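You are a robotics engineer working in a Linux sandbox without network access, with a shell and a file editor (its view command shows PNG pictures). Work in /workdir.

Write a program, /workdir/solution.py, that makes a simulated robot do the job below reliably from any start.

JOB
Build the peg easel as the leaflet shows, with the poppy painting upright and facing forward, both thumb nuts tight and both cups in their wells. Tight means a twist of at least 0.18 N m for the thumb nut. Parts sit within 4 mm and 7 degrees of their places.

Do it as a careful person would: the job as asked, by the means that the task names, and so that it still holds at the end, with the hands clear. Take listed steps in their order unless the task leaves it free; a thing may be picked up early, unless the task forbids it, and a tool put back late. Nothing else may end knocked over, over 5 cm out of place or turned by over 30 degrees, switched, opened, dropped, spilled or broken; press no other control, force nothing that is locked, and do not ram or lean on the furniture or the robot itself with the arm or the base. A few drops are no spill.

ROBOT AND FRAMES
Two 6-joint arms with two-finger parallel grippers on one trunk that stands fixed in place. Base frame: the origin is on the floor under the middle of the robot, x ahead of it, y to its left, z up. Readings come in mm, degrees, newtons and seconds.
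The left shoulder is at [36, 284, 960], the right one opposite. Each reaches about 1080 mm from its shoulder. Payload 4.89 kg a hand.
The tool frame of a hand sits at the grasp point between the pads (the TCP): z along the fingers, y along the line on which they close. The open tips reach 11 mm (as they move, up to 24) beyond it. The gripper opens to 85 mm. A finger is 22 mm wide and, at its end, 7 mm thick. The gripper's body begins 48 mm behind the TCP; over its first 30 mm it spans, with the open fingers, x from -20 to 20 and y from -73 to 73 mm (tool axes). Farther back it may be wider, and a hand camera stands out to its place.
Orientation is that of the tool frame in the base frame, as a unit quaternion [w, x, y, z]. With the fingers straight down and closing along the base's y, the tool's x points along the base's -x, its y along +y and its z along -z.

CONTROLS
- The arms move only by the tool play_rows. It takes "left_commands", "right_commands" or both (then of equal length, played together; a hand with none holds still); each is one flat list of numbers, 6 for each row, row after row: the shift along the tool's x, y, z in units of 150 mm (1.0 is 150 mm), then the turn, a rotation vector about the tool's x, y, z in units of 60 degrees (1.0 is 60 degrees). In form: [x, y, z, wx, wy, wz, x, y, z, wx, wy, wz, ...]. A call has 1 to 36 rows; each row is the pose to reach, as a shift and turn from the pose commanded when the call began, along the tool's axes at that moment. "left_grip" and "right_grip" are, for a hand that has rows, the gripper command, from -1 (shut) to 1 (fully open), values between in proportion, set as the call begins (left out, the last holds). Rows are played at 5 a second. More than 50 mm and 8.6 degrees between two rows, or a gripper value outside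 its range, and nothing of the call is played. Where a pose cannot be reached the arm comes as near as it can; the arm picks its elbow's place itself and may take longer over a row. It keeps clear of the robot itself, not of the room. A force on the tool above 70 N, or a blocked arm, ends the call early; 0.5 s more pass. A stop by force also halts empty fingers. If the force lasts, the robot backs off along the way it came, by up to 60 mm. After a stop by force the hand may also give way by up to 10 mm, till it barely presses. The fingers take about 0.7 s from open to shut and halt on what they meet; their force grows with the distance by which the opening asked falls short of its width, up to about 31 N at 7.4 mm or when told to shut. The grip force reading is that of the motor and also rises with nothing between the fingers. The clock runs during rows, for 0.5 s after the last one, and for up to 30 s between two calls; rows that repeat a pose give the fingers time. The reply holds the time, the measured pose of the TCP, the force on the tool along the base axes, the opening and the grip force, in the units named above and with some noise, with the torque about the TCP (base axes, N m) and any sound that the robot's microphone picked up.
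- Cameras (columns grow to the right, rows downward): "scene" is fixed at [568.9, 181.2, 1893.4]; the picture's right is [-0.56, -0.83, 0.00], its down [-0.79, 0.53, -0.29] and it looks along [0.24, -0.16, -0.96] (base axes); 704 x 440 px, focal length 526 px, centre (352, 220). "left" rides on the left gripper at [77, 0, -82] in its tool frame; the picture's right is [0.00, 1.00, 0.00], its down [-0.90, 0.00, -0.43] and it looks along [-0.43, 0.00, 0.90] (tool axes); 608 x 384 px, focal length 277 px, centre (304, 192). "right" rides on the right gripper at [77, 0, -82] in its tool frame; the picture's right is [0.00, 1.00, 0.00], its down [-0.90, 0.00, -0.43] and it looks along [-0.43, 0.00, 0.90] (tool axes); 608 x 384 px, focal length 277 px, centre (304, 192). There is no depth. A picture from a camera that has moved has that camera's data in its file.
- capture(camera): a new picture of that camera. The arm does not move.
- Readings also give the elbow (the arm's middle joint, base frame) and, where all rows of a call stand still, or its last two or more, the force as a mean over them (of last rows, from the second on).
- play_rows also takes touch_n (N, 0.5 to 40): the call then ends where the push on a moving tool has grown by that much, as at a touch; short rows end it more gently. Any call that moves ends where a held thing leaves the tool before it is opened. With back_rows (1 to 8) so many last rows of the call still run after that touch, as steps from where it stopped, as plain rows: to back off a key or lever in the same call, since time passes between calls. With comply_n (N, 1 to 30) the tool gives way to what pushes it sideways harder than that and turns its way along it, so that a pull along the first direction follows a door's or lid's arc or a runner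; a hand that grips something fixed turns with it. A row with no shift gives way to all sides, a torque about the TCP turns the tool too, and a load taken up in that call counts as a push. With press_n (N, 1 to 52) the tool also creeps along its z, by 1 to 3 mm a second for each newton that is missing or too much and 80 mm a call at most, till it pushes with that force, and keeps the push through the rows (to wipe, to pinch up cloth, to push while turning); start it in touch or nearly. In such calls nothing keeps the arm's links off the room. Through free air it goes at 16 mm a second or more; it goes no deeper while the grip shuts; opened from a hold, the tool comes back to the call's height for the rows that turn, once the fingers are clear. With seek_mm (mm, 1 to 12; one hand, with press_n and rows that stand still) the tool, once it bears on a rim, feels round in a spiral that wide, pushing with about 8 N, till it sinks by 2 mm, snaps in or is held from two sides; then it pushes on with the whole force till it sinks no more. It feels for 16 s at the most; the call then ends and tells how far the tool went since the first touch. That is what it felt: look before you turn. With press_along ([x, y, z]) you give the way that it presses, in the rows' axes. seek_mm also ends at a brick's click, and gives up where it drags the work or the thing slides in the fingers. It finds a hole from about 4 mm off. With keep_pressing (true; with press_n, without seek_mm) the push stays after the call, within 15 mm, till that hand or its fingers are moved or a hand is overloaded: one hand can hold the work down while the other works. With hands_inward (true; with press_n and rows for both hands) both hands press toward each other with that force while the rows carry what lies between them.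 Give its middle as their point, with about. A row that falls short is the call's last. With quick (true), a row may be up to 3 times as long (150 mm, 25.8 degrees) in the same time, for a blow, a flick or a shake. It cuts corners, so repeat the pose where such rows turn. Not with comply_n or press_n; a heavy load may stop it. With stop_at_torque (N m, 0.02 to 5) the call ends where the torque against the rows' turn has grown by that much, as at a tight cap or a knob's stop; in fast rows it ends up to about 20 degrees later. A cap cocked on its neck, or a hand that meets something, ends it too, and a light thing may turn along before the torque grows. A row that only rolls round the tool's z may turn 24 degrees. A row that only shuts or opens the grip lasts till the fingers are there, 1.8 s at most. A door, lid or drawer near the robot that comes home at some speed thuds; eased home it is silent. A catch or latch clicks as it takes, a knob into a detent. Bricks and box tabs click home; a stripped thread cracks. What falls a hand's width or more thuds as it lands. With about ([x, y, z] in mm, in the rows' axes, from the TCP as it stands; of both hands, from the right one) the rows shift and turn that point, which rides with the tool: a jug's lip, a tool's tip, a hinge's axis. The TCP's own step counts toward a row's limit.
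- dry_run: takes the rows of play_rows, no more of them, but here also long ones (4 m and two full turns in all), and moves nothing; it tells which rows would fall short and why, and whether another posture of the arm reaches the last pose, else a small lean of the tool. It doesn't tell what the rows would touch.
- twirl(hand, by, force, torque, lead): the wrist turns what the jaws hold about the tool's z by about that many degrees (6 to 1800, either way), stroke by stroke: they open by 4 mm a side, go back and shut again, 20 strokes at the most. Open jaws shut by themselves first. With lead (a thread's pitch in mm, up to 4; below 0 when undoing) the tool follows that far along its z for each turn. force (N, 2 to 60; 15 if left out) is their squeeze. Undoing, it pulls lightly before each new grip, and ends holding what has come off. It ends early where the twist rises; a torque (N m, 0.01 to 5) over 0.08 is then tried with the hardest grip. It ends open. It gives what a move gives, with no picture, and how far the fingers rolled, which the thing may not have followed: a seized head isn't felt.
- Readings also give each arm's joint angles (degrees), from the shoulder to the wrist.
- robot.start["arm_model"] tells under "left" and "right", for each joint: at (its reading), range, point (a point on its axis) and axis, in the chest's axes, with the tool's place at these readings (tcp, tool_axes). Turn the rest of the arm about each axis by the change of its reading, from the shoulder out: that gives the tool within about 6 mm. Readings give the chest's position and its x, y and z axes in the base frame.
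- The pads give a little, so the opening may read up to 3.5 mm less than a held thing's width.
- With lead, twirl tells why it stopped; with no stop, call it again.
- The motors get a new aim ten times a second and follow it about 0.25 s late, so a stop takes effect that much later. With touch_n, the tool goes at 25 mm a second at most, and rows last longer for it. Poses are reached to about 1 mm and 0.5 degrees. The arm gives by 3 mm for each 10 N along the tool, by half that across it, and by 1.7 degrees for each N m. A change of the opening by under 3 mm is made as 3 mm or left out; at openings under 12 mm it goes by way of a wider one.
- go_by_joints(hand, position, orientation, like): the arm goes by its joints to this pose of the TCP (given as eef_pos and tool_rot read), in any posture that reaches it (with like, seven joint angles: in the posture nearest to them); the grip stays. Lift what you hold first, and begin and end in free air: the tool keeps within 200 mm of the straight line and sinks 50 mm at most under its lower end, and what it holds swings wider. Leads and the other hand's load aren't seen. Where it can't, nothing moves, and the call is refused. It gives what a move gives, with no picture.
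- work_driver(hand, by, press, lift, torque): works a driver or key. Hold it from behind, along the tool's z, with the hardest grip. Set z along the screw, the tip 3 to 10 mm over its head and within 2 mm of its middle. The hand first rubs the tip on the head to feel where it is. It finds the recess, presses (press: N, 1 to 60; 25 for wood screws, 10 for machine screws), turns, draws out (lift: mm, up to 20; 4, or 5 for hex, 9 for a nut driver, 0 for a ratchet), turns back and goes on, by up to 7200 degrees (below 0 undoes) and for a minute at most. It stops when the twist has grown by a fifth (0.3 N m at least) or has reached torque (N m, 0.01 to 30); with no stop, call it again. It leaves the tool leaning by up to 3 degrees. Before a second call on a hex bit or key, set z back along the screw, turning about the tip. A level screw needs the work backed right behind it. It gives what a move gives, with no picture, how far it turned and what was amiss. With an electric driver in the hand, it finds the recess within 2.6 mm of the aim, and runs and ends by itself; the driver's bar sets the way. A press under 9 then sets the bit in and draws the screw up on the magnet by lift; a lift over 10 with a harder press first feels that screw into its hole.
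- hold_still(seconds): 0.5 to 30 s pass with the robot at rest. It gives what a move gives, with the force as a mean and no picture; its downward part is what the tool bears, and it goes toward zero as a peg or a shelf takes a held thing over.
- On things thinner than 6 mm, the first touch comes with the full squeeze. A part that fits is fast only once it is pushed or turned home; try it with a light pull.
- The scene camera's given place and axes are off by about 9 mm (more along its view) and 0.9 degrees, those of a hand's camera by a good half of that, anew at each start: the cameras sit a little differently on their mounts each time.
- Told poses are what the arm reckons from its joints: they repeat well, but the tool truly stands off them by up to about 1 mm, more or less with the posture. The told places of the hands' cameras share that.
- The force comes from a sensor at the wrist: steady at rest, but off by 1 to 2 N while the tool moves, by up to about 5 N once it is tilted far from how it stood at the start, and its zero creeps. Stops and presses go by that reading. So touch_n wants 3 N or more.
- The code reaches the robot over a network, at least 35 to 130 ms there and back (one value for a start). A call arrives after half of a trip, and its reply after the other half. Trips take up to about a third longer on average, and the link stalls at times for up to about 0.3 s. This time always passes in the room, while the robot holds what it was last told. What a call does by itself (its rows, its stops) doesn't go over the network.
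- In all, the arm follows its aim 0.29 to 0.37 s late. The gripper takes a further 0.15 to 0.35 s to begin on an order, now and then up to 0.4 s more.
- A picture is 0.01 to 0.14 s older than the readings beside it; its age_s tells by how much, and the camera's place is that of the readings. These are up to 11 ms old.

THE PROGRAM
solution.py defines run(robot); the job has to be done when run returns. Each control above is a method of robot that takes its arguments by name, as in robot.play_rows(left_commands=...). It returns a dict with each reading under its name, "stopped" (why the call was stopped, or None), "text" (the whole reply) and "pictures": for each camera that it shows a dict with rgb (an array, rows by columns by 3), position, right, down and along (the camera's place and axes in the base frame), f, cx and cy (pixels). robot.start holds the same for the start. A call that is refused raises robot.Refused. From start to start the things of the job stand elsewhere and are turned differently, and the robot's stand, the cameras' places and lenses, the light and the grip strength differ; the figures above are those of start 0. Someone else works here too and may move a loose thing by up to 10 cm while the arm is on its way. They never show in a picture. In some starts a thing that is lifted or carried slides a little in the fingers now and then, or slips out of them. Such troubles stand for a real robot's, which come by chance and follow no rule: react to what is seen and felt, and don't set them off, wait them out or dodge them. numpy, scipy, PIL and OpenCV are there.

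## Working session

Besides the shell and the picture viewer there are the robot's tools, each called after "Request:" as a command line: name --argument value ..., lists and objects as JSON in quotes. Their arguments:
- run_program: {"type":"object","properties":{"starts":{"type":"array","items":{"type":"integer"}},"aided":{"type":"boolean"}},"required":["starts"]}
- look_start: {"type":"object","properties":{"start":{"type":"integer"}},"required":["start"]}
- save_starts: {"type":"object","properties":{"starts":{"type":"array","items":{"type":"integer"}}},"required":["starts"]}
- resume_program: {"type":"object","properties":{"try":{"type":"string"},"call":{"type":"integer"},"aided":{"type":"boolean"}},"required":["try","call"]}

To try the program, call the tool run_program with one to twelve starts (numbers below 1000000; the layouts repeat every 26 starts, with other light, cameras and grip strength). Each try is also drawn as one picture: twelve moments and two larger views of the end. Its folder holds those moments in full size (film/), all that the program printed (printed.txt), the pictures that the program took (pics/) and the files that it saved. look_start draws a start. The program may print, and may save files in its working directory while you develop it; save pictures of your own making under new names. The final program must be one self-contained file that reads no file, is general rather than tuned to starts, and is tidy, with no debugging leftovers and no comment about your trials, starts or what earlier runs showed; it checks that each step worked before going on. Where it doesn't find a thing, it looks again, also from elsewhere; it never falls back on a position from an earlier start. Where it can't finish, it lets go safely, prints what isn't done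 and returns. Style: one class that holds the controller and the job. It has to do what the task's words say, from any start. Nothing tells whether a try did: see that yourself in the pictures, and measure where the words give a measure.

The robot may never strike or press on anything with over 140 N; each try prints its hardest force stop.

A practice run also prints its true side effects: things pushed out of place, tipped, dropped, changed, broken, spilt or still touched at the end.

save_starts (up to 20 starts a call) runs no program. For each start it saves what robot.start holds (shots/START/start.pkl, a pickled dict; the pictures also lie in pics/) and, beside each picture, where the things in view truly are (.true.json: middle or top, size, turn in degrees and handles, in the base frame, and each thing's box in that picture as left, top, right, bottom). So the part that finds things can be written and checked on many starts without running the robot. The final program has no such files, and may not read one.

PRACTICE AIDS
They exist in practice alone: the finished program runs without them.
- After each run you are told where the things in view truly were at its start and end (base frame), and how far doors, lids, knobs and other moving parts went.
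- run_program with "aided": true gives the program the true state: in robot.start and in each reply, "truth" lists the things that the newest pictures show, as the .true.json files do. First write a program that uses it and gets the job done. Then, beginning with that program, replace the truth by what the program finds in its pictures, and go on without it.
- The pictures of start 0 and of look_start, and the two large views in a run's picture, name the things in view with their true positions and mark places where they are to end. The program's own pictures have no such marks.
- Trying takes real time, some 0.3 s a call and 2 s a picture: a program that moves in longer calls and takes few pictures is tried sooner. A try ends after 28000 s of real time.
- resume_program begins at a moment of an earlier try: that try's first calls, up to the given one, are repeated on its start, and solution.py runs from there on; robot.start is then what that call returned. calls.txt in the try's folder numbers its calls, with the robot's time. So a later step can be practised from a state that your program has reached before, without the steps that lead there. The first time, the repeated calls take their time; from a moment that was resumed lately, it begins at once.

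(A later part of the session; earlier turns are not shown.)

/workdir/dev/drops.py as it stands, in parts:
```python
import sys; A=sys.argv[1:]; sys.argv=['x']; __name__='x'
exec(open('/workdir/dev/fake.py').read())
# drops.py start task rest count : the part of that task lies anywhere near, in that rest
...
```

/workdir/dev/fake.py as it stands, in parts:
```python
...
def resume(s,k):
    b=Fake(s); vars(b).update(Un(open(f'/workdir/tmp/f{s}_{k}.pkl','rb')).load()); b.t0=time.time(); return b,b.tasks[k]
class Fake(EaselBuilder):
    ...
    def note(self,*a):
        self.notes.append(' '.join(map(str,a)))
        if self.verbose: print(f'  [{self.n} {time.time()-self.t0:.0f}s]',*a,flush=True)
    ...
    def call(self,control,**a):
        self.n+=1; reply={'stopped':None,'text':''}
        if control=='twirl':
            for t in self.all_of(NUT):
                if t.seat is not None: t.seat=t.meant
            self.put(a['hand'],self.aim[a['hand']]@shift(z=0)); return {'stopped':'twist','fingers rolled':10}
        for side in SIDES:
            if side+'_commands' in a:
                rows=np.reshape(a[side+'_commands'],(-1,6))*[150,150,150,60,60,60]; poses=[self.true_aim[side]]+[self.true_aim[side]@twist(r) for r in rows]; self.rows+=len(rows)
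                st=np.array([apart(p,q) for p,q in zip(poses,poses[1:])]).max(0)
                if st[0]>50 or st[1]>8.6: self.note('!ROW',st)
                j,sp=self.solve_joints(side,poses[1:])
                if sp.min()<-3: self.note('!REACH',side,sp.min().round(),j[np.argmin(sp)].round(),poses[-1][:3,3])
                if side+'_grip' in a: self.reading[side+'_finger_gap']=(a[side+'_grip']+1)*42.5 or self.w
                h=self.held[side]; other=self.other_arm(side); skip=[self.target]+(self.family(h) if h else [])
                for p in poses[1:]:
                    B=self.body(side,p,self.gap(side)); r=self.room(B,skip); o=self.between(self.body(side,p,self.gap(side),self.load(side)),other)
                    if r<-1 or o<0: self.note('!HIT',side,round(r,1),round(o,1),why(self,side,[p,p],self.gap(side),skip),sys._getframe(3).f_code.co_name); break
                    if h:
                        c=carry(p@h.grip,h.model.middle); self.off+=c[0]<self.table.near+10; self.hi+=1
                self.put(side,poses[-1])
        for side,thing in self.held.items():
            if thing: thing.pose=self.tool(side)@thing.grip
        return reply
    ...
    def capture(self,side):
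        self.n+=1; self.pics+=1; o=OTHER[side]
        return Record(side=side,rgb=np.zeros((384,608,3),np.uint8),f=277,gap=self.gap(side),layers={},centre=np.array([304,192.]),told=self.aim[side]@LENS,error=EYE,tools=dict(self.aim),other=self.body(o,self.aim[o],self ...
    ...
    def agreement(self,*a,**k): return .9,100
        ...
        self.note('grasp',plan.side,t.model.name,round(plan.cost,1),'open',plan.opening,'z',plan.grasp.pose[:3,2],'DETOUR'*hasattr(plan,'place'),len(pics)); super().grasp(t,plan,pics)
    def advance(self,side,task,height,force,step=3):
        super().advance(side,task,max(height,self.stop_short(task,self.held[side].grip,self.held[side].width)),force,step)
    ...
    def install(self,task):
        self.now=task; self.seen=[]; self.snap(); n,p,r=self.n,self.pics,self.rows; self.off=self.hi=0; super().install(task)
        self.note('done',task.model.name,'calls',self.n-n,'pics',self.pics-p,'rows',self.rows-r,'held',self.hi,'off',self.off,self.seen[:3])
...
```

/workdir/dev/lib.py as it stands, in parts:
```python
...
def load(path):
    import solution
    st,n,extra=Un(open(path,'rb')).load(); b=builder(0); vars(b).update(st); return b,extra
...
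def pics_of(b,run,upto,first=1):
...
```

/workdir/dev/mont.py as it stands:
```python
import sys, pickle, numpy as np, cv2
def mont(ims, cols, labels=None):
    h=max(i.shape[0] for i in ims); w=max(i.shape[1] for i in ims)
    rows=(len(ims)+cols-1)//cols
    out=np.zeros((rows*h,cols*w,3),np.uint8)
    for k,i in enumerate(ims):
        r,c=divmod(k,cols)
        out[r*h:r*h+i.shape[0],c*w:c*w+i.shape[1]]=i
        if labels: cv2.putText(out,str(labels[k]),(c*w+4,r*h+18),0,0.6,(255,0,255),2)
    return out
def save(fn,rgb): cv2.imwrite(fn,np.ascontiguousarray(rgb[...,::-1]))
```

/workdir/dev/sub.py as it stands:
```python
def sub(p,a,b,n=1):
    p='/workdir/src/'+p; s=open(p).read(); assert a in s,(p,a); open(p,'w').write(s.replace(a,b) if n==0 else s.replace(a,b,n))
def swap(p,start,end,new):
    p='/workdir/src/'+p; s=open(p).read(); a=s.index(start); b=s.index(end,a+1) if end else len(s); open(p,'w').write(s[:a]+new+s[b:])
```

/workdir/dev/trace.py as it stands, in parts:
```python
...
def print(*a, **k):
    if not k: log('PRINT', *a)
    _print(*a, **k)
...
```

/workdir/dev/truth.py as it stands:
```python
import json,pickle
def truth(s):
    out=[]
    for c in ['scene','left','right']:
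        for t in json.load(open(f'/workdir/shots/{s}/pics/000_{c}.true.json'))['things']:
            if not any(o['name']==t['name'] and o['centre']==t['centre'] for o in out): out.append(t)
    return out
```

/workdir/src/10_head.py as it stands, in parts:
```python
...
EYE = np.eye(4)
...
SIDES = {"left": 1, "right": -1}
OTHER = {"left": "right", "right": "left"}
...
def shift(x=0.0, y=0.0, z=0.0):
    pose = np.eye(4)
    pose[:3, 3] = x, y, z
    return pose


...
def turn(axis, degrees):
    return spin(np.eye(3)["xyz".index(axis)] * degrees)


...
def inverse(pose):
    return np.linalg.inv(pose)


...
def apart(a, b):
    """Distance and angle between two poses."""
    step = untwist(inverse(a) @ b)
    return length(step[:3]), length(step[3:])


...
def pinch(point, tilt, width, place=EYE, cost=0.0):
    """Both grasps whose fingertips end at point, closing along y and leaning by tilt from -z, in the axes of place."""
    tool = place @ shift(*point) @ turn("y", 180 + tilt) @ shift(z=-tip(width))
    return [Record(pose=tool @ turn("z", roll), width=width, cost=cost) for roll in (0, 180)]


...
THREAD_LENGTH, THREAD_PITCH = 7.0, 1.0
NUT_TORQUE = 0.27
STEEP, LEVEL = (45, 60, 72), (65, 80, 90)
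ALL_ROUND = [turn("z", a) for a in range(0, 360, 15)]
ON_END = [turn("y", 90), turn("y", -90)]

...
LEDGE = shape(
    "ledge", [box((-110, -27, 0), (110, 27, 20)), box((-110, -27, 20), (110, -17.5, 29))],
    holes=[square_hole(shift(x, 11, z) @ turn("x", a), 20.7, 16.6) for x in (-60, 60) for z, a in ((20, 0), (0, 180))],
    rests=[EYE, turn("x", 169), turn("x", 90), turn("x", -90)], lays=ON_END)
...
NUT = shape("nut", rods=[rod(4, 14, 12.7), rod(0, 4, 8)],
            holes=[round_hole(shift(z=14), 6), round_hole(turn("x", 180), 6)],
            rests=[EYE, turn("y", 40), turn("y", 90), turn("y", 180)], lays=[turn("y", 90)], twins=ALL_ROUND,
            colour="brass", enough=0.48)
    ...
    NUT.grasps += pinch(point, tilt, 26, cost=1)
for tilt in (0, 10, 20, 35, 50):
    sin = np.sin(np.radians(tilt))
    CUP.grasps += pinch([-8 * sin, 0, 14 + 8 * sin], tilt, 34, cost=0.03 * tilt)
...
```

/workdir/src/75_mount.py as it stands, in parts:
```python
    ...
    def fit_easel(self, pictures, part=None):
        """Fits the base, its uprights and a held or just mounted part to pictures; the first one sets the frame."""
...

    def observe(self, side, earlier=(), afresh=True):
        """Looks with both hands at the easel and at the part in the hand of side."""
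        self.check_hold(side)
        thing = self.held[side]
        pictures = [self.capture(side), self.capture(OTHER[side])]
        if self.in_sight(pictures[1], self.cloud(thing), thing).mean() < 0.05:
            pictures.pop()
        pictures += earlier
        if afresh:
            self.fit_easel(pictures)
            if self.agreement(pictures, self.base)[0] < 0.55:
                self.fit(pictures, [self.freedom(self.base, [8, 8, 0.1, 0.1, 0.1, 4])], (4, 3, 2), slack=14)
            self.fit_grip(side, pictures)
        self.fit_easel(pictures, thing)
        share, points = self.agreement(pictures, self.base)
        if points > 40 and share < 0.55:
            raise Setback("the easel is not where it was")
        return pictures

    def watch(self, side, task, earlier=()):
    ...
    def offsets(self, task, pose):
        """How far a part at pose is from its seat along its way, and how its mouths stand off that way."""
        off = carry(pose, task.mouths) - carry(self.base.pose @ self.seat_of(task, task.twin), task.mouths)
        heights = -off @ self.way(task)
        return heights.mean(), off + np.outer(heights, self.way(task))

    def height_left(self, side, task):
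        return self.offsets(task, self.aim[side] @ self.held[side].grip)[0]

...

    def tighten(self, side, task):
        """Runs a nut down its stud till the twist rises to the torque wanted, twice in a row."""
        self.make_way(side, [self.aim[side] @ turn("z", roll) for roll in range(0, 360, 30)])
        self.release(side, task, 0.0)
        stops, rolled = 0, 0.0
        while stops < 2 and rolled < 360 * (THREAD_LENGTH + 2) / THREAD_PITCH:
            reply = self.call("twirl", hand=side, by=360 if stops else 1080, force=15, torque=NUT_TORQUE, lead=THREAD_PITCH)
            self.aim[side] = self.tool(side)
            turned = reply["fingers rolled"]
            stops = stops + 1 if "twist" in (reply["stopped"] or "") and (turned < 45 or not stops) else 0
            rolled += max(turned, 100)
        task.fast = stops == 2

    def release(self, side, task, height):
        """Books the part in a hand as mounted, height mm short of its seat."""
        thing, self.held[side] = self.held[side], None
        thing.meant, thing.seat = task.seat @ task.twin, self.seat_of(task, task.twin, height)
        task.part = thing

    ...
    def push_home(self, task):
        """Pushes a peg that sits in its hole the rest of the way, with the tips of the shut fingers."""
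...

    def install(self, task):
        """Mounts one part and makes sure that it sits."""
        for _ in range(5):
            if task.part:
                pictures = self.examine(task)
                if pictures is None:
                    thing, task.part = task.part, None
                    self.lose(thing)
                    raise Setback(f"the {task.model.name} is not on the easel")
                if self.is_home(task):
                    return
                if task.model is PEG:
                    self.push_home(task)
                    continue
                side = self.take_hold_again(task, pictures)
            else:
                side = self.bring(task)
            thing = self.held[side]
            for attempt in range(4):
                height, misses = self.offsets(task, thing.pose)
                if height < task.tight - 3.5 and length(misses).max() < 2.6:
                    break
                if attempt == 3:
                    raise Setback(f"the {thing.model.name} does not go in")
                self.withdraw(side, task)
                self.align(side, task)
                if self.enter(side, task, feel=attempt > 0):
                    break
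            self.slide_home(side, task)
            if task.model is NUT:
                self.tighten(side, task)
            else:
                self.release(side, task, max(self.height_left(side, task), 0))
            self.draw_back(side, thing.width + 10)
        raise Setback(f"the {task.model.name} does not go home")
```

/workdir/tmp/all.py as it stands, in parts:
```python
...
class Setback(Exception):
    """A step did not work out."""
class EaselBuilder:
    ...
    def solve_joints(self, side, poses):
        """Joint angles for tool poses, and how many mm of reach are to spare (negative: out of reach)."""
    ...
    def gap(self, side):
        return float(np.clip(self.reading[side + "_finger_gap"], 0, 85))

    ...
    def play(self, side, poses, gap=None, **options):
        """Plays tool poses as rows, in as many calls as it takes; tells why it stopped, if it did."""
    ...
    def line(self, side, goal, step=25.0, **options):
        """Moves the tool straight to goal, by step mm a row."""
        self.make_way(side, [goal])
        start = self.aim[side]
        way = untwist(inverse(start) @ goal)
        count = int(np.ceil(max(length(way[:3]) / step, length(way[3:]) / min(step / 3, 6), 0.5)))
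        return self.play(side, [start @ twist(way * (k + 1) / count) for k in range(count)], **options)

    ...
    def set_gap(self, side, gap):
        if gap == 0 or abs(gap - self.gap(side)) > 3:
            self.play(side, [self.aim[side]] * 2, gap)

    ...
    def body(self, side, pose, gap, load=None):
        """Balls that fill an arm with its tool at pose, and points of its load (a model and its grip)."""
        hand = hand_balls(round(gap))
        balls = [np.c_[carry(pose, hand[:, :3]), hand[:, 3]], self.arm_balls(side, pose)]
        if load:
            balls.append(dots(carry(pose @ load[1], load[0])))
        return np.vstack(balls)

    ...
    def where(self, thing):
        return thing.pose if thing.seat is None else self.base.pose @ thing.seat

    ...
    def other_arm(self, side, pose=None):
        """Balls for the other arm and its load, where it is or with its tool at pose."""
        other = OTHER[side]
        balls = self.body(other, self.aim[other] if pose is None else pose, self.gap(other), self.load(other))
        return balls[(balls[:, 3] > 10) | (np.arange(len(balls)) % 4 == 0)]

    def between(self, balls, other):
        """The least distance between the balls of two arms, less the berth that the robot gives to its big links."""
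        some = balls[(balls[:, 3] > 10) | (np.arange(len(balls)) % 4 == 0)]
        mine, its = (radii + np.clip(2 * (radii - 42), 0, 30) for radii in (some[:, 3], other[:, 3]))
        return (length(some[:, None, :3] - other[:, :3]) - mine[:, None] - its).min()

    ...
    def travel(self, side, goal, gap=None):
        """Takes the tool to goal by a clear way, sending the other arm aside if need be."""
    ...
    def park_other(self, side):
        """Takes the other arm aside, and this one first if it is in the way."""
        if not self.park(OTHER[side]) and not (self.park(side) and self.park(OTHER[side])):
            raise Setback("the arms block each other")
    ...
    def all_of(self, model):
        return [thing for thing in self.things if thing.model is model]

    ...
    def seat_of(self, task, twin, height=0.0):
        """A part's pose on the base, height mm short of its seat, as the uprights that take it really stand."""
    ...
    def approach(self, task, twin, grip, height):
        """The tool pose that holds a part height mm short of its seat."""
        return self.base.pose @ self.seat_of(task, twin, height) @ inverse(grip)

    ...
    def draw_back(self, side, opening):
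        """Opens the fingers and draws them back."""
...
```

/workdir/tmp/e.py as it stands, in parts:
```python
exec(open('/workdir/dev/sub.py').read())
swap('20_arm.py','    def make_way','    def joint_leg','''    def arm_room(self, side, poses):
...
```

```bash
cd /workdir; cat > tmp/e1.py <<'EOF'
exec(open('/workdir/dev/sub.py').read())
swap('75_mount.py','    def tighten(self, side, task):','    def release(self','')
sub('75_mount.py','''        self.fit_easel(pictures, thing)
        share, points = self.agreement(pictures, self.base)
        if points > 40 and share < 0.55:
            raise Setback("the easel is not where it was")
        return pictures
''','''        self.fit_easel(pictures, thing)
        self.check_easel(pictures)
        return pictures
''')
sub('75_mount.py','''    def observe(self, side''','''    def check_easel(self, pictures):
        share, points = self.agreement(pictures, self.base)
        if points > 40 and share < 0.55:
            raise Setback("the easel is not where it was")

    def observe(self, side''')
sub('75_mount.py','''                    self.push_home(task)
                    continue
''','''                    self.push_home(task)
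                    continue
                if task.model is NUT and self.offsets(task, self.where(task.part))[0] < THREAD_LENGTH + 3:
                    self.tighten(task, pictures)
                    continue
''')
sub('75_mount.py','''            if task.model is NUT:
                self.tighten(side, task)
            else:
                self.release(side, task, max(self.height_left(side, task), 0))
''','''            self.release(side, task, max(self.height_left(side, task), 0))
''')
sub('75_mount.py','''    def install(self, task):
        """Mounts one part and makes sure that it sits."""
        for _ in range(5):''','''    def install(self, task):
        """Mounts one part and makes sure that it sits."""
        for _ in range(6):''')
open('/workdir/src/77_nut.py','w').write('''
    # ------------------------------------------------------------ thumb nuts

    def wrist_roll(self, side, pose):
        """The last joint's angle at a pose, counted so that turning a nut on lowers it."""
        return SIDES[side] * self.solve_joints(side, pose)[0][5]

    def stroke(self, side, goal, gap, sink=0.0, **options):
        """Sets the fingers and rolls the wrist to the angle goal, sinking by sink mm; tells why it stopped, if it did."""
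        degrees = self.wrist_roll(side, self.aim[side]) - goal
        shares = np.linspace(0, 1, 1 + int(np.ceil(abs(degrees) / 23.9)))
        rows = np.outer(shares, [0, 0, sink / 150, 0, 0, degrees / 60])
        options.update({side + "_commands": rows.ravel().tolist(), side + "_grip": gap / 42.5 - 1})
        stopped = self.call("play_rows", **options)["stopped"]
        self.aim[side] = self.tool(side) if stopped else self.aim[side] @ shift(z=sink) @ turn("z", degrees)
        return stopped

    def ledge_pose(self):
        return self.base.pose @ self.seat_of(next(task for task in self.tasks if task.model is LEDGE), EYE)

    def choose_hands(self, task):
        """A hand that can turn a nut all the way round, and a grasp by which the other one holds the ledge meanwhile."""
        plans, rolls = [], [turn("z", roll) for roll in range(0, 360, 45)]
        for side, end, tilt in product(SIDES, (1, -1), (45, 55, 65)):
            tool = self.approach(task, EYE, inverse(NUT_GRASP), 0)
            twin = turn("z", -self.wrist_roll(side, tool))
            tool = self.approach(task, twin, inverse(NUT_GRASP), 0)
            cost = self.strain(side, [tool, tool @ shift(z=-55)], NUT_OPENING, [task.part])
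            for grasp in pinch([87 * end, 0, 5], tilt * end, 54):
                path = [self.ledge_pose() @ grasp.pose @ shift(z=-back) for back in (0, 30, 60)]
                room = min(self.between(self.body(side, tool @ roll, NUT_OPENING), self.other_arm(side, pose))
                           for roll in rolls for pose in path[::2])
                if room > 15:
                    strain = self.strain(OTHER[side], path, LEDGE_OPENING, self.all_of(LEDGE))
                    plans.append(Record(cost=cost + strain + 40 / room - tilt / 30, side=side, twin=twin, end=end, grasp=grasp))
        plan = min((plan for plan in plans if plan.cost < np.inf), key=lambda plan: plan.cost, default=None)
        if plan is None:
            raise Setback("the hands cannot reach the nut and the ledge at once")
        return plan

    def run_down(self, side, height):
        """Turns a nut that is height mm short of its seat till the twist rises twice in a row; tells whether it did."""
        stops, rolled = 0, 0.0
        while not stops and rolled < 360 * (THREAD_LENGTH + 2) / THREAD_PITCH:
            sink = min(2 * STROKE / 360 * THREAD_PITCH, height)
            stops = int(bool(self.stroke(side, -STROKE, 21, sink, stop_at_torque=0.12)))
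            if not stops:
                self.stroke(side, STROKE, NUT_OPENING)
            height, rolled = height - sink, rolled + 2 * STROKE
        for _ in range(4):
            reply = self.call("twirl", hand=side, by=360, force=15, torque=NUT_TORQUE, lead=THREAD_PITCH * (height > 1))
            self.aim[side] = self.tool(side)
            height -= reply["fingers rolled"] / 360 * THREAD_PITCH
            stops = stops + 1 if "twist" in (reply["stopped"] or "") and (reply["fingers rolled"] < 45 or not stops) else 0
            if stops == 2:
                return True
        return False

    def tighten(self, task, pictures):
        """Tightens a nut that sits on its stud.

        The other hand holds the ledge, so that the light easel cannot turn along, and lifts it off the pegs, which
        work their way out under its weight while the easel is handled.
        """
        plan, nut = self.choose_hands(task), task.part
        side, helper = plan.side, OTHER[plan.side]
        height = float(np.clip(self.offsets(task, self.where(nut))[0], 0, THREAD_LENGTH))
        waiting = self.ledge_pose() @ plan.grasp.pose @ shift(z=-60)
        self.park_other(helper)
        self.travel(helper, waiting, gap=LEDGE_OPENING)
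        self.travel(side, self.approach(task, plan.twin, inverse(NUT_GRASP), 55), gap=NUT_OPENING)
        if apart(self.aim[helper], waiting)[0] > 5:
            raise Setback("the arms block each other")
        latest = [self.capture(side), self.capture(helper)]
        self.fit_easel(latest + pictures, nut)
        self.check_easel(latest)
        hold, pivot = self.ledge_pose() @ plan.grasp.pose, self.ledge_pose() @ shift(95 * plan.end, 0, 10)
        try:
            for hand, goal in ((helper, hold), (side, self.approach(task, plan.twin, inverse(NUT_GRASP), height))):
                self.line(hand, goal @ shift(z=-22))
                if self.line(hand, goal, step=5, touch_n=6) and apart(self.tool(hand), goal)[0] > 2.5:
                    raise Setback("the fingers met something at the easel")
            self.stroke(side, STROKE, NUT_OPENING)
            self.set_gap(helper, 0)
            if abs(self.gap(helper) - 53) > 5:
                raise Setback("the fingers missed the ledge")
            self.play(helper, [pivot @ shift(z=2) @ turn("y", 1.2 * plan.end) @ inverse(pivot) @ hold])
            task.fast = self.run_down(side, height)
            nut.seat = self.seat_of(task, task.twin)
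            self.play(helper, [hold])
        finally:
            self.set_gap(side, NUT_OPENING)
            self.draw_back(helper, LEDGE_OPENING)
            self.draw_back(side, NUT_OPENING)
''')
sub('10_head.py','NUT_TORQUE = 0.27\n','NUT_TORQUE = 0.27\nNUT_OPENING, LEDGE_OPENING = 34, 68\nSTROKE = 167.0\n')
sub('10_head.py','''for tilt in (0, 10, 20, 35, 50):
    sin =''','''NUT_GRASP = pinch([0, 0, 5], 0, 26)[0].pose
for tilt in (0, 10, 20, 35, 50):
    sin =''')
EOF
python3 tmp/e1.py
python3 - <<'EOF'
p='/workdir/dev/fake.py'; s=open(p).read()
s=s.replace("""                st=np.array([apart(p,q) for p,q in zip(poses,poses[1:])]).max(0)
                if st[0]>50 or st[1]>8.6: self.note('!ROW',st)""","""                st=np.array([apart(p,q) for p,q in zip(poses,poses[1:])]).max(0); rolls=np.abs(rows[:,[0,1,3,4]]).max()==0
                if st[0]>50 or st[1]>(24 if rolls else 8.6): self.note('!ROW',st)
                if 'stop_at_torque' in a:
                    self.strokes=getattr(self,'strokes',0)+1
                    if self.strokes%7==0: reply['stopped']='torque'""")
s=s.replace("""    def advance(self,side,task,height""","""    def tighten(self,task,pictures):
        self.w=54; self.target=self.all_of(LEDGE)[0]; self.nut=task.part; super().tighten(task,pictures); self.nut=None
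    def choose_hands(self,task):
        p=super().choose_hands(task); self.note('hands',p.side,'end',p.end,'cost',round(p.cost,1),'z',p.grasp.pose[:3,2],'x',p.grasp.pose[:3,0]); return p
    def advance(self,side,task,height""")
s=s.replace("skip=[self.target]+","skip=[self.target,getattr(self,'nut',None)]+")
open(p,'w').write(s)
EOF
export OMP_NUM_THREADS=1 OPENBLAS_NUM_THREADS=1; cat > tmp/n1.py <<'EOF'
import sys; S=[int(a) for a in sys.argv[1:]]; sys.argv=['x']; __name__='x'; exec(open('/workdir/dev/fake.py').read())
for s in S:
    b,task=resume(s,8); b.snap=lambda:0; b.notes=[]; b.verbose=False
    try:
        for t in b.tasks[8:10]: b.install(t); t.done=True
    except Setback as e: print('SETBACK',e)
    print(s,*['\n   '+n[:170] for n in b.notes if n[0] in '!?h'], f'{time.time()-b.t0:.0f}s',flush=True)
EOF
python3 tmp/n1.py 0 1 12
```

```text
0 
   hands right end 1 cost 0.3 z [-0.91  0.   -0.42] x [-0.42  0.    0.91] 
   !REACH left -99.0 [ -3.  51.  89. 146.  23.  83.] [765.27  97.69 839.09] 
   hands left end -1 cost 0.3 z [ 0.91  0.   -0.42] x [0.42 0.   0.91] 
   !REACH right -99.0 [ -4.  50.  90. 143.  23.  80.] [ 765.27 -112.71  839.09] 15s
1 
   hands right end 1 cost 0.2 z [-0.91  0.   -0.42] x [-0.42  0.    0.91] 
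   !REACH left -99.0 [  6.  54.  77. 125.  23.  70.] [741.94 -14.57 839.09] 
   hands left end -1 cost 0.3 z [ 0.91  0.   -0.42] x [0.42 0.   0.91] 14s
12 
   hands right end 1 cost 0.4 z [-0.91  0.   -0.42] x [-0.42  0.    0.91] 
   !REACH left -99.0 [  6.  66.  53. 114.  23.  71.] [839.99 -16.83 839.09] 
   hands left end -1 cost 0.6 z [ 0.91  0.   -0.42] x [-0.42  0.   -0.91] 38s
```

```bash
cd /workdir; sed -i 's/product(SIDES, (1, -1), (45, 55, 65))/product(SIDES, (1, -1), (45, 53, 61))/' src/77_nut.py
export OMP_NUM_THREADS=1 OPENBLAS_NUM_THREADS=1; (python3 tmp/n1.py 0 1 2 3 4 5 6 7 8 9 10 11 12 > tmp/a.txt 2>&1 &); python3 tmp/n1.py 13 14 15 16 17 18 19 20 21 22 23 24 25 > tmp/b.txt 2>&1; sleep 20; cat tmp/a.txt tmp/b.txt | cut -c1-100
```

```text
0 
   hands right end 1 cost 0.4 z [-0.87  0.   -0.48] x [-0.48  0.    0.87] 
   hands left end -1 cost 0.4 z [ 0.87  0.   -0.48] x [0.48 0.   0.87] 13s
1 
   hands right end 1 cost 0.4 z [-0.87  0.   -0.48] x [-0.48  0.    0.87] 
   hands left end -1 cost 0.5 z [ 0.87  0.   -0.48] x [0.48 0.   0.87] 12s
2 
   hands right end 1 cost 0.4 z [-0.87  0.   -0.48] x [-0.48  0.    0.87] 
   hands left end -1 cost 0.4 z [ 0.87  0.   -0.48] x [-0.48  0.   -0.87] 11s
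3 
   hands right end 1 cost 0.4 z [-0.87  0.   -0.48] x [-0.48  0.    0.87] 
   hands left end -1 cost 0.4 z [ 0.87  0.   -0.48] x [0.48 0.   0.87] 11s
4 
   hands right end 1 cost 0.4 z [-0.87  0.   -0.48] x [-0.48  0.    0.87] 
   hands left end -1 cost 0.4 z [ 0.87  0.   -0.48] x [-0.48  0.   -0.87] 10s
5 
   hands right end 1 cost 0.4 z [-0.87  0.   -0.48] x [ 0.48  0.   -0.87] 
   hands left end -1 cost 0.4 z [ 0.87  0.   -0.48] x [0.48 0.   0.87] 9s
6 
   hands right end 1 cost 0.4 z [-0.87  0.   -0.48] x [-0.48  0.    0.87] 
   hands left end -1 cost 0.4 z [ 0.87  0.   -0.48] x [0.48 0.   0.87] 12s
7 
   hands right end 1 cost 0.5 z [-0.87  0.   -0.48] x [-0.48  0.    0.87] 
   hands left end -1 cost 0.4 z [ 0.87  0.   -0.48] x [0.48 0.   0.87] 9s
8 
   hands right end 1 cost 0.4 z [-0.87  0.   -0.48] x [ 0.48  0.   -0.87] 
   hands left end -1 cost 0.4 z [ 0.87  0.   -0.48] x [0.48 0.   0.87] 13s
9 
   hands right end 1 cost 0.4 z [-0.87  0.   -0.48] x [ 0.48  0.   -0.87] 
   hands left end -1 cost 0.4 z [ 0.87  0.   -0.48] x [0.48 0.   0.87] 11s
10 
   hands right end 1 cost 0.4 z [-0.87  0.   -0.48] x [-0.48  0.    0.87] 
   hands left end -1 cost 0.4 z [ 0.87  0.   -0.48] x [0.48 0.   0.87] 15s
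11 
   hands right end 1 cost 0.4 z [-0.87  0.   -0.48] x [-0.48  0.    0.87] 
   hands left end -1 cost 0.4 z [ 0.87  0.   -0.48] x [0.48 0.   0.87] 13s
12 
   hands right end 1 cost 0.5 z [-0.87  0.   -0.48] x [-0.48  0.    0.87] 
   hands left end -1 cost 0.7 z [ 0.87  0.   -0.48] x [-0.48  0.   -0.87] 37s
13 
   hands right end 1 cost 0.4 z [-0.87  0.   -0.48] x [-0.48  0.    0.87] 
   hands left end -1 cost 0.4 z [ 0.87  0.   -0.48] x [0.48 0.   0.87] 10s
14 
   hands right end 1 cost 0.4 z [-0.87  0.   -0.48] x [-0.48  0.    0.87] 
   hands left end -1 cost 0.4 z [ 0.87  0.   -0.48] x [0.48 0.   0.87] 18s
15 
   hands right end 1 cost 0.4 z [-0.87  0.   -0.48] x [ 0.48  0.   -0.87] 
   hands left end -1 cost 0.4 z [ 0.87  0.   -0.48] x [0.48 0.   0.87] 13s
16 
   hands right end 1 cost 0.5 z [-0.87  0.   -0.48] x [-0.48  0.    0.87] 
   hands left end -1 cost 0.7 z [ 0.87  0.   -0.48] x [0.48 0.   0.87] 28s
17 
   hands right end 1 cost 0.4 z [-0.87  0.   -0.48] x [ 0.48  0.   -0.87] 
   hands left end -1 cost 0.4 z [ 0.87  0.   -0.48] x [0.48 0.   0.87] 8s
18 
   hands right end 1 cost 0.5 z [-0.87  0.   -0.48] x [-0.48  0.    0.87] 
   hands left end -1 cost 0.7 z [ 0.87  0.   -0.48] x [-0.48  0.   -0.87] 29s
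19 
   hands right end 1 cost 0.4 z [-0.87  0.   -0.48] x [-0.48  0.    0.87] 
   hands left end -1 cost 0.4 z [ 0.87  0.   -0.48] x [-0.48  0.   -0.87] 14s
20 
   hands right end 1 cost 0.4 z [-0.87  0.   -0.48] x [-0.48  0.    0.87] 
   hands left end -1 cost 0.4 z [ 0.87  0.   -0.48] x [-0.48  0.   -0.87] 10s
21 
   hands right end 1 cost 0.4 z [-0.87  0.   -0.48] x [-0.48  0.    0.87] 
   hands left end -1 cost 0.4 z [ 0.87  0.   -0.48] x [-0.48  0.   -0.87] 11s
22 
   hands right end 1 cost 0.4 z [-0.87  0.   -0.48] x [ 0.48  0.   -0.87] 
   !HIT left -4.1 258.4 (np.float64(-4.1), 'peg block', 1, array([ -7., -24.,  19.]), np.float64(3.5
   !HIT left -5.0 259.6 (np.float64(-5.0), 'peg block', 0, array([ -7., -24.,  19.]), np.float64(3.5
   hands left end -1 cost 0.4 z [ 0.87  0.   -0.48] x [0.48 0.   0.87] 11s
23 
   hands right end 1 cost 0.4 z [-0.87  0.   -0.48] x [-0.48  0.    0.87] 
   hands left end -1 cost 0.4 z [ 0.87  0.   -0.48] x [-0.48  0.   -0.87] 12s
24 
   hands right end 1 cost 0.4 z [-0.87  0.   -0.48] x [-0.48  0.    0.87] 
   hands left end -1 cost 0.4 z [ 0.87  0.   -0.48] x [0.48 0.   0.87] 14s
25 
   hands right end 1 cost 0.4 z [-0.87  0.   -0.48] x [-0.48  0.    0.87] 
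   hands left end -1 cost 0.4 z [ 0.87  0.   -0.48] x [0.48 0.   0.87] 11s
```

```bash
cd /workdir; ls runs/017_start0/*.pkl; grep -n "install cup" -A75 runs/017_start0/log.txt | cut -c1-230 | head -120
```

```text
runs/017_start0/c0085_move.pkl
runs/017_start0/c0085_stock.pkl
runs/017_start0/c0107_install.pkl
runs/017_start0/c0151_install.pkl
runs/017_start0/c0200_install.pkl
runs/017_start0/c0257_install.pkl
runs/017_start0/c0335_move.pkl
runs/017_start0/c0368_install.pkl
runs/017_start0/c0412_install.pkl
runs/017_start0/c0464_install.pkl
runs/017_start0/c0510_install.pkl
runs/017_start0/c0555_install.pkl
runs/017_start0/c0616_install.pkl
runs/017_start0/c0664_install.pkl
runs/017_start0/c0713_install.pkl
296:[664] === install cup t 1516.7 real 1720
297-[671] inspect right cup [ 698.78 -347.29  759.01] yaw -179.8 tilt 17.0 like 0.77 3
298-[671] grasp right cup cost 3.5 open 48 tip [-2.74  0.   16.74] z [-0.34  0.   -0.94] x [-0.94  0.    0.34] 
299-[677]     r  {'touch_n': 6} pos [ 697.4 -348.   782.8] F [ 0.6 -0.4  0.8] T [0.03 0.05 0.03] gap 48.5  
300-[678]     r  {'right_grip': -1.0} pos [ 697.2 -348.   783. ] F [0.4 0.1 0.8] T [-0.07  0.01  0.02] gap 34.3  
301-[680]   grip like 0.83 change [-0.52  0.3  -0.45  0.23 -3.38  0.11]
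302-[683]   grip like 0.69 change [ 0.05  0.25  0.04  0.16 -0.27  0.07]
303-[687]   grip2 like 0.58 change [-1.65 -0.2   1.35 -0.23  1.88 -0.09]
304-[687]   fit base [-0.01 -0.    0.02  0.01  0.    0.  ] part [ 0.09 -0.05 -0.08 -0.1  -0.03 -0.04] like [0.92 0.87 0.62 0.06] tops [ 0.2  0.2 -0. ] [ 0.2  0.1 -0. ]
305-[698]   grip2 like 0.71 change [ 1.87  0.25 -1.61  0.47 -2.33  0.23]
306-[698]   fit base [ 0.02  0.   -0.04  0.01  0.01 -0.  ] part [-0.06  0.03  0.1   0.09  0.01  0.04] like [0.89 0.75 0.87 0.73 0.2  0.12] tops [ 1.6  0.4 -0. ] [ 0.1 -0.1 -0. ]
307-[702]   fit base [-0.06 -0.1  -0.05  0.01  0.07 -0.02] part [ 0.14  0.05 -0.3   0.25 -0.14  0.11] like [0.91 0.75 0.87 0.69 0.2  0.17] tops [ 1.9  0.5 -0. ] [ 0.2  0.1 -0. ]
308-[702]   aligned [-0.32 -0.12  0.55 -0.39 -0.1   0.2 ]
309-[703]     r  {'touch_n': 5} pos [856.7 -71.1 800.4] F [-0.2 -1.3 -0.1] T [ 0.15 -0.06  0.03] gap 34.3  
310-[703]   left 3.3
311-[705]   grip2 like 0.65 change [-1.41  0.02  1.62 -0.23 -2.97 -0.12]
312-[705]   fit base [-0.03 -0.    0.01 -0.   -0.    0.  ] part [-0.12  0.24  0.03 -0.32  0.77 -0.16] like [0.85 0.7  0.7  0.12] tops [1.7 0.3 0. ] [ 0.1 -0.   0. ]
313-[705]   entered True 1.1
314-[706]     r  {'touch_n': 6} pos [857.7 -72.5 798.9] F [-0.4 -0.9  3.6] T [0.05 0.02 0.04] gap 34.3  
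315-[706]   left -0.2
316-[713]   fit base [-0.59  0.28  0.09  0.12  0.31  0.12] part [ 0.29 -0.07  0.56  0.13 -0.5   0.  ] like [0.89 0.88 0.69 0.86] tops [0. 0. 0.] [-0.  0.  0.]
317-[713] EXAMINED cup like 0.82 height 0.5 miss [0.5] lean 1.0 HOME
318-[713]     TRUE dipper cup [703.0, 284.0, 759.0] 102.0 21 on mast [284.3 103.5  20.6]
319-[713]     TRUE dipper cup [854.0, -65.0, 775.0] 90.0 0 on mast [-44.8 -86.1  -3. ]
320:[713] === install cup t 1598.1 real 1804
321-[721] inspect left cup [702.52 283.27 759.34] yaw -172.8 tilt 19.3 like 0.8 3
322-[721] grasp left cup cost 4.6 open 48 tip [-2.74  0.   16.74] z [-0.34  0.   -0.94] x [-0.94  0.    0.34] 
323-[727]     l  {'touch_n': 6} pos [699.6 284.2 783.3] F [ 0.7 -0.5  1.3] T [0.08 0.07 0.03] gap 48.5  
324-[728]     l  {'left_grip': -1.0} pos [699.5 284.2 783.4] F [ 0.6 -0.8  1.2] T [0.14 0.08 0.03] gap 33.7  
325-[730]   grip like 0.82 change [-0.45  0.42 -0.43 -0.37 -2.95 -0.13]
326-[733]   grip like 0.58 change [ 0.28  0.69  0.27 -0.37 -0.18 -0.14]
327-[737]   grip2 like 0.58 change [-2.08 -0.28  2.16 -0.46 -1.8  -0.22]
328-[737]   fit base [ 0.06 -0.01  0.04  0.01 -0.01 -0.  ] part [-0.82  0.36  1.46 -0.71 -3.43 -0.38] like [0.83 0.87 0.49 0.22] tops [0. 0. 0.] [ 0.3 -0.2 -0. ]
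329-[742]   grip2 like 0.5 change [ 2.95 -0.7  -4.79  0.83  2.72  0.61]
330-[742]   fit base [ 0.06 -0.   -0.01 -0.01  0.01 -0.  ] part [-0.07  0.55 -0.37 -0.45 -3.68 -0.24] like [0.85 0.85 0.87 0.37 0.22 0.42] tops [0. 0. 0.] [ 0.3 -0.2 -0. ]
331-[746]   fit base [ 0.17  0.15  0.22 -0.03 -0.03 -0.01] part [ 0.26  0.05 -0.32 -0.16 -0.4  -0.09] like [0.87 0.83 0.87 0.33 0.23 0.42] tops [0. 0. 0.] [ 0.3 -0.2 -0. ]
332-[746]   aligned [ 0.12  0.14 -0.01  0.5  -0.35 -0.41]
333-[747]     l  {'touch_n': 5} pos [867.7  31.  805.9] F [ 0.3 -1.2  0.8] T [ 0.25  0.   -0.04] gap 33.7 stopped in row 7 (left hand): TOUCH 
334-[747]   left 9.9
335-[749]   grip2 like 0.71 change [-2.16 -0.8   3.4   0.55 -1.05  0.34]
336-[749]   fit base [-0.14  0.01 -0.02  0.01 -0.01 -0.  ] part [ 1.42  0.1  -2.09  0.16  6.59  0.06] like [0.88 0.79 0.69 0.29] tops [0. 0. 0.] [-0.  0.  0.]
337-[750]     l  {'press_n': 8, 'press_along': [-0.49, 0.03, 0.87]} pos [867.8  31.7 804.5] F [-1.7  0.6  6.2] T [ 0.17  0.04 -0.04] gap 33.7  
338-[753]   grip2 like 0.77 change [-0.02 -0.12  0.    0.1   1.56  0.05]
339-[753]   fit base [ 0.01  0.    0.   -0.    0.01  0.  ] part [ 0.06  0.   -0.07 -0.01  0.23 -0.01] like [0.89 0.82 0.77 0.26] tops [0. 0. 0.] [-0.  0.  0.]
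340-[753]   entered False 7.8
341-[757]   grip2 like 0.64 change [-2.34  0.    2.64  0.11 -9.12  0.07]
342-[757]   fit base [ 1.28  0.   -0.01 -0.01  0.01 -0.  ] part [ 0.33  0.01 -0.58 -0.13  3.13 -0.08] like [0.75 0.87 0.71 0.14] tops [0. 0. 0.] [ 0.3 -0.2 -0. ]
343-[762]   grip2 like 0.62 change [ 1.67 -0.23 -2.68  0.53  4.19  0.24]
344-[762]   fit base [0.08 0.   0.04 0.02 0.02 0.  ] part [ 0.08  0.08 -0.6   0.32 -2.11  0.16] like [0.83 0.81 0.87 0.47 0.32 0.26] tops [0. 0. 0.] [ 0.2 -0.1 -0. ]
345-[766]   fit base [-0.81  0.17 -0.1   0.01  0.01 -0.03] part [0.07 0.02 0.45 0.13 2.67 0.06] like [0.75 0.82 0.87 0.5  0.36 0.26] tops [0. 0. 0.] [ 0.3 -0.2 -0. ]
346-[770]   fit base [0.28 0.05 0.09 0.01 0.04 0.01] part [-0.27  0.03 -0.49  0.1  -4.67  0.06] like [0.75 0.82 0.87 0.47 0.26 0.18] tops [0. 0. 0.] [ 0.3 -0.2 -0. ]
347-[774]   fit base [ 0.19  0.06  0.04  0.   -0.04  0.  ] part [-0.05 -0.05 -0.26  0.13 -2.58  0.08] like [0.84 0.81 0.88 0.43 0.33 0.14] tops [0. 0. 0.] [ 0.3 -0.2 -0. ]
348-[778]   fit base [-0.15 -0.02 -0.18 -0.02 -0.    0.  ] part [0.57 0.26 0.64 0.48 6.42 0.22] like [0.88 0.82 0.87 0.6  0.22 0.25] tops [0. 0. 0.] [ 0.2 -0.1 -0. ]
349-[778]   aligned [-2.87 -0.33 -0.06 -0.74  6.11  0.14]
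350-[779]     l  {'touch_n': 5} pos [866.7  29.6 806.1] F [ 0.2 -1.7  0. ] T [ 0.23 -0.03 -0.02] gap 33.7 stopped in row 11 (left hand): TOUCH 
351-[779]   left 9.3
352-[781]   grip2 like 0.66 change [ 0.37  0.03 -0.1  -0.26  3.93 -0.09]
353-[781]   fit base [ 0.01  0.    0.02  0.01 -0.    0.  ] part [-0.25 -0.07  0.25 -0.44 -0.14 -0.21] like [0.89 0.78 0.67 0.33] tops [0. 0. 0.] [-0.  0.  0.]
354-[782]     l  {'press_n': 8, 'press_along': [-0.45, -0.01, 0.9], 'seek_mm': 3} pos [864.5  31.8 799.6] F [ 1.1 -0.8  0.3] T [ 0.16 -0.01 -0.02] gap 33.7 stopped in row 4 (left hand): it sank and bears again, or is held from two
355-[784]   grip2 like 0.76 change [ 0.24 -0.06 -0.12 -0.41  6.08 -0.11]
356-[784]   fit base [-0.35 -0.    0.03 -0.06 -0.02  0.02] part [-0.13 -0.05  0.17 -0.07 -0.14 -0.02] like [0.77 0.79 0.75 0.19] tops [0. 0. 0.] [-0.  0.  0.]
357-[784]   entered True 3.3
358-[785]     l  {'touch_n': 6} pos [863.4  28.4 798.8] F [-1.  -1.2  3.8] T [ 0.2  -0.01  0.  ] gap 33.7 stopped in row 10 (left hand): TOUCH 
359-[785]   left 1.3
360-[793]   fit base [-0.11  0.25  0.1  -0.21 -0.09 -0.01] part [ 0.6  -0.1   0.84  0.01 -0.59 -0.  ] like [0.78 0.85 0.73 0.64] tops [0. 0. 0.] [-0.  0.  0.]
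361-[793] EXAMINED cup like 0.72 height 0.8 miss [0.6] lean 0.6 HOME
362-[793]     TRUE dipper cup [861.0, 23.0, 775.0] 173.0 0 on mast [ 46.2 -86.9  -3.6]
363-[793]     TRUE dipper cup [850.0, -67.0, 775.0] 90.0 0 on mast [-44.5 -87.   -3.5]
364-[793] review
365-[797]   fit base [ 0.65 -0.65  0.03 -0.12 -0.1   0.  ] part  like [0.93 0.87] tops [ 2.2 -0.4 -0. ] [0.2 0.7 0.7]
366-[797] reviewed [True, True, True, True, True, True, True, True, True, True, True, True]
367-[801] PRINT The easel is built.
368-[801] END t 1735.3 real 1987 pics 275
```

```bash
cd /workdir; export OMP_NUM_THREADS=1 OPENBLAS_NUM_THREADS=1; cat > tmp/c1.py <<'EOF'
exec(open('/workdir/dev/lib.py').read())
print([t for t in truth(0) if 'cup' in t['name']])
b,_=load('/workdir/runs/017_start0/c0713_install.pkl')
P=pics_of(b,'017_start0',10000,240); print([(p.n,p.side[0]) for p in P])
EOF
python3 tmp/c1.py; grep -n capture runs/017_start0/calls.txt | awk '$0' | tail -52 | head -30; ls runs/017_start0/o07*
```

```text
[{'name': 'dipper cup', 'centre': [703.0, 284.0, 759.0], 'size': [35.0, 35.0, 30.0], 'yaw': 102.0, 'tilt': 21, 'foot_top_z': [738.0, 781.0], 'box': [271, 349, 288, 369]}, {'name': 'dipper cup', 'centre': [699.0, -348.0, 759.0], 'size': [35.0, 35.0, 30.0], 'yaw': 149.0, 'tilt': 19, 'foot_top_z': [737.0, 781.0], 'box': [509, 190, 529, 205]}]
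[(240, 'l'), (245, 'l'), (250, 'l'), (257, 'l'), (259, 'l'), (260, 'r'), (266, 'l'), (267, 'r'), (271, 'l'), (272, 'r'), (275, 'l'), (276, 'r'), (279, 'l'), (280, 'r'), (282, 'l'), (283, 'r'), (285, 'l'), (286, 'r'), (290, 'r'), (295, 'r'), (300, 'l'), (302, 'l'), (305, 'l'), (309, 'l'), (314, 'l'), (319, 'l'), (323, 'l'), (324, 'r'), (329, 'l'), (330, 'r'), (333, 'l'), (334, 'r'), (338, 'l'), (339, 'r'), (341, 'l'), (342, 'r'), (344, 'l'), (345, 'r'), (350, 'l'), (353, 'l'), (358, 'l'), (364, 'l'), (365, 'r'), (367, 'l'), (368, 'r'), (374, 'l'), (377, 'l'), (380, 'r'), (382, 'r'), (389, 'r'), (403, 'r'), (408, 'r'), (410, 'l'), (412, 'r'), (417, 'r'), (420, 'r'), (424, 'r'), (429, 'r'), (434, 'r'), (438, 'r'), (439, 'l'), (444, 'r'), (445, 'l'), (447, 'r'), (448, 'l'), (456, 'l'), (459, 'l'), (462, 'r'), (465, 'r'), (469, 'r'), (475, 'r'), (479, 'r'), (486, 'r'), (487, 'l'), (495, 'r'), (496, 'l'), (499, 'r'), (500, 'l'), (502, 'r'), (503, 'l'), (509, 'l'), (513, 'l'), (517, 'r'), (519, 'r'), (524, 'r'), (529, 'r'), (532, 'r'), (536, 'r'), (537, 'l'), (542, 'r'), (543, 'l'), (546, 'r'), (547, 'l'), (549, 'r'), (550, 'l'), (557, 'l'), (561, 'l'), (563, 'l'), (565, 'l'), (569, 'l'), (574, 'l'), (581, 'l'), (584, 'l'), (585, 'r'), (591, 'l'), (592, 'r'), (595, 'l'), (596, 'r'), (598, 'l'), (599, 'r'), (605, 'l'), (607, 'l'), (609, 'l'), (613, 'l'), (616, 'l'), (620, 'l'), (625, 'l'), (628, 'l'), (630, 'l'), (631, 'r'), (637, 'l'), (638, 'r'), (641, 'l'), (642, 'r'), (645, 'l'), (646, 'r'), (649, 'l'), (650, 'r'), (653, 'l'), (654, 'r'), (665, 'r'), (667, 'r'), (670, 'l'), (673, 'l'), (676, 'l'), (679, 'l'), (682, 'l'), (686, 'l'), (691, 'l'), (694, 'l'), (698, 'l'), (699, 'r'), (705, 'l'), (706, 'r'), (709, 'l'), (710, 'r'), (722, 'l'), (724, 'l'), (727, 'r'), (729, 'r'),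 (731, 'r'), (735, 'r'), (740, 'r'), (743, 'r'), (746, 'r'), (747, 'l'), (758, 'r'), (759, 'l'), (762, 'r'), (763, 'l'), (765, 'r'), (766, 'l'), (772, 'r'), (774, 'r'), (778, 'l'), (780, 'l'), (782, 'l'), (786, 'l'), (791, 'l'), (794, 'l'), (797, 'l'), (798, 'r'), (802, 'l'), (803, 'r'), (806, 'l'), (807, 'r'), (809, 'l'), (810, 'r'), (814, 'l'), (815, 'r'), (818, 'l'), (819, 'r'), (823, 'l'), (824, 'r'), (827, 'l'), (828, 'r'), (831, 'l'), (832, 'r'), (835, 'l'), (836, 'r'), (839, 'l'), (840, 'r'), (842, 'l'), (843, 'r'), (845, 'l'), (846, 'r'), (852, 'l'), (855, 'l'), (857, 'l'), (859, 'r')]
667:667 1524.4 s capture
669:669 1527.7 s capture
671:671 1530.3 s capture
675:675 1539.4 s capture
680:680 1546.2 s capture
683:683 1551.7 s capture
686:686 1556.8 s capture
687:687 1556.8 s capture
697:697 1577.6 s capture
698:698 1577.7 s capture
701:701 1581.0 s capture
702:702 1581.0 s capture
704:704 1583.7 s capture
705:705 1583.8 s capture
711:711 1594.2 s capture
713:713 1598.1 s capture
717:717 1610.5 s capture
719:719 1614.1 s capture
721:721 1616.9 s capture
725:725 1626.5 s capture
730:730 1632.6 s capture
733:733 1638.8 s capture
736:736 1644.6 s capture
737:737 1644.7 s capture
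741:741 1652.1 s capture
742:742 1652.1 s capture
745:745 1656.0 s capture
746:746 1656.1 s capture
748:748 1658.4 s capture
749:749 1658.5 s capture
runs/017_start0/o0702_fit.jpg
runs/017_start0/o0705_fit.jpg
runs/017_start0/o0713_examine.jpg
runs/017_start0/o0713_fit.jpg
runs/017_start0/o0721_inspect_cup.jpg
runs/017_start0/o0730_grip.jpg
runs/017_start0/o0733_grip.jpg
runs/017_start0/o0737_fit.jpg
runs/017_start0/o0742_fit.jpg
runs/017_start0/o0746_fit.jpg
runs/017_start0/o0749_fit.jpg
runs/017_start0/o0753_fit.jpg
runs/017_start0/o0757_fit.jpg
runs/017_start0/o0762_fit.jpg
runs/017_start0/o0766_fit.jpg
runs/017_start0/o0770_fit.jpg
runs/017_start0/o0774_fit.jpg
runs/017_start0/o0778_fit.jpg
runs/017_start0/o0781_fit.jpg
runs/017_start0/o0784_fit.jpg
runs/017_start0/o0793_examine.jpg
runs/017_start0/o0793_fit.jpg
runs/017_start0/o0797_fit.jpg
runs/017_start0/o0797_review.jpg
```

```bash
cd /workdir; python3 - <<'EOF'
import cv2,numpy as np
ims=[cv2.imread(f'runs/017_start0/pics/{n}.png') for n in ('791_left','794_left','806_left','807_right')]
o=np.vstack([np.hstack(ims[:2]),np.hstack(ims[2:])]); cv2.imwrite('tmp/v.png',cv2.resize(o,None,fx=1.3,fy=1.3,interpolation=cv2.INTER_CUBIC))
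EOF
```

```text
(no output)
```

View /workdir/tmp/v.png

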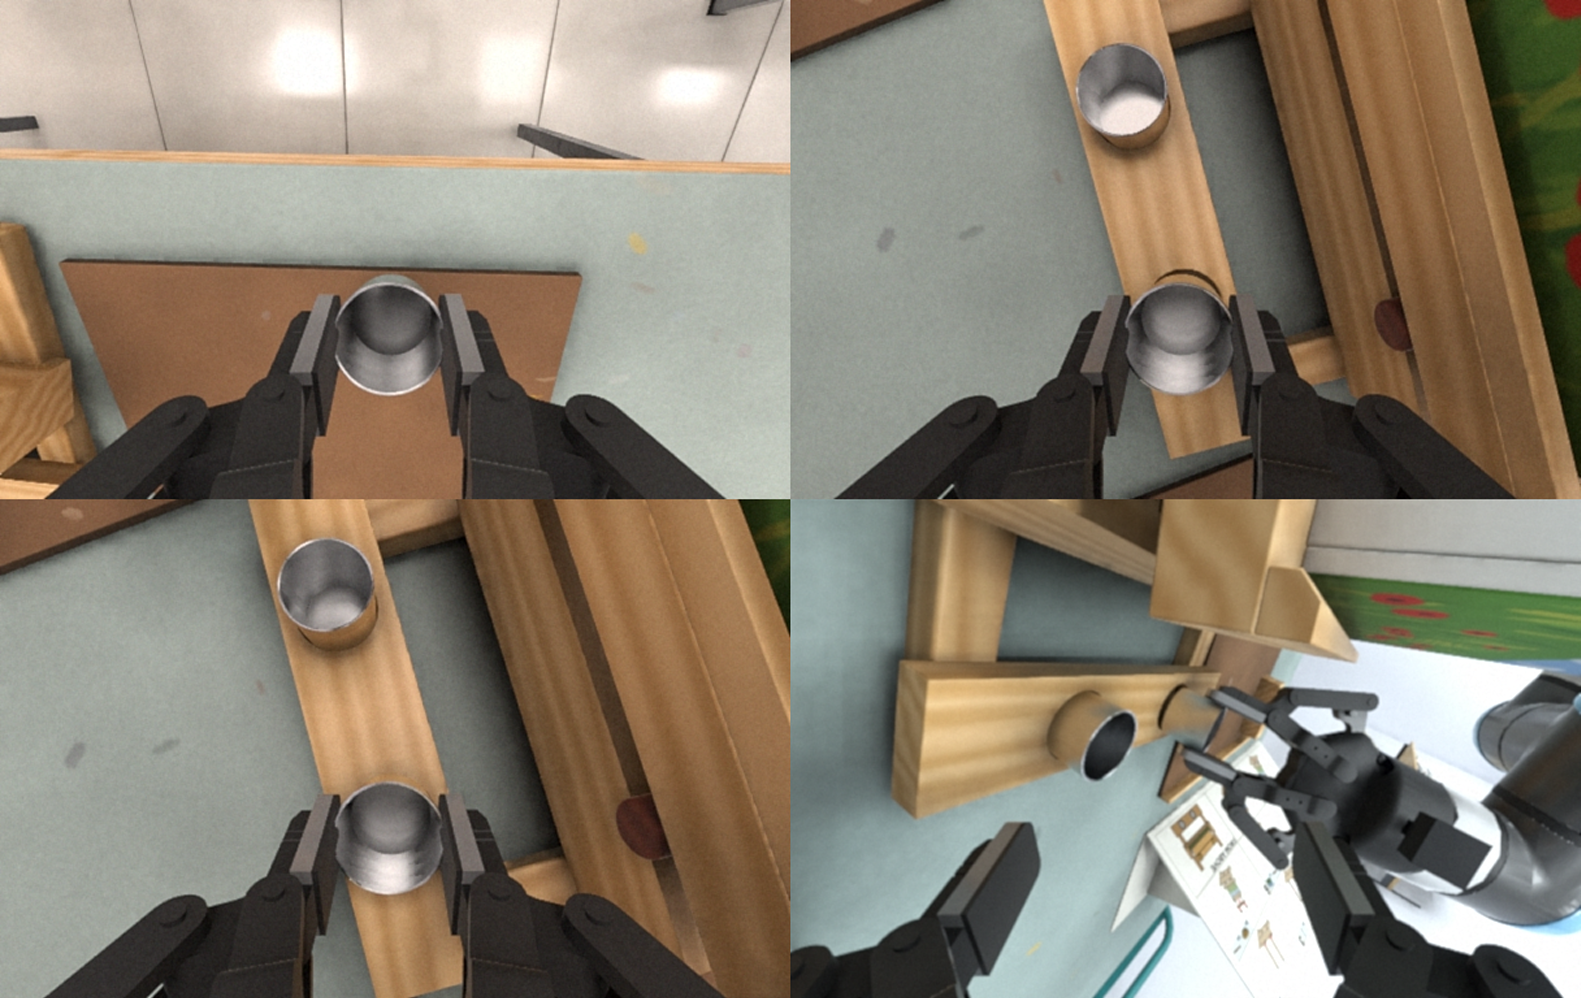

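```bash
cd /workdir; python3 - <<'EOF'
import cv2,numpy as np
N=['740_right','743_right','746_right','758_right','762_right','765_right','791_left','794_left','797_left','802_left','806_left','809_left','814_left','818_left','839_left','845_left']
ims=[cv2.resize(cv2.imread(f'runs/017_start0/pics/{n}.png')[200:320,240:360],None,fx=3,fy=3,interpolation=cv2.INTER_CUBIC) for n in N]
cv2.imwrite('tmp/v.png',np.vstack([np.hstack(ims[k:k+4]) for k in range(0,16,4)]))
EOF
```

```text
(no output)
```

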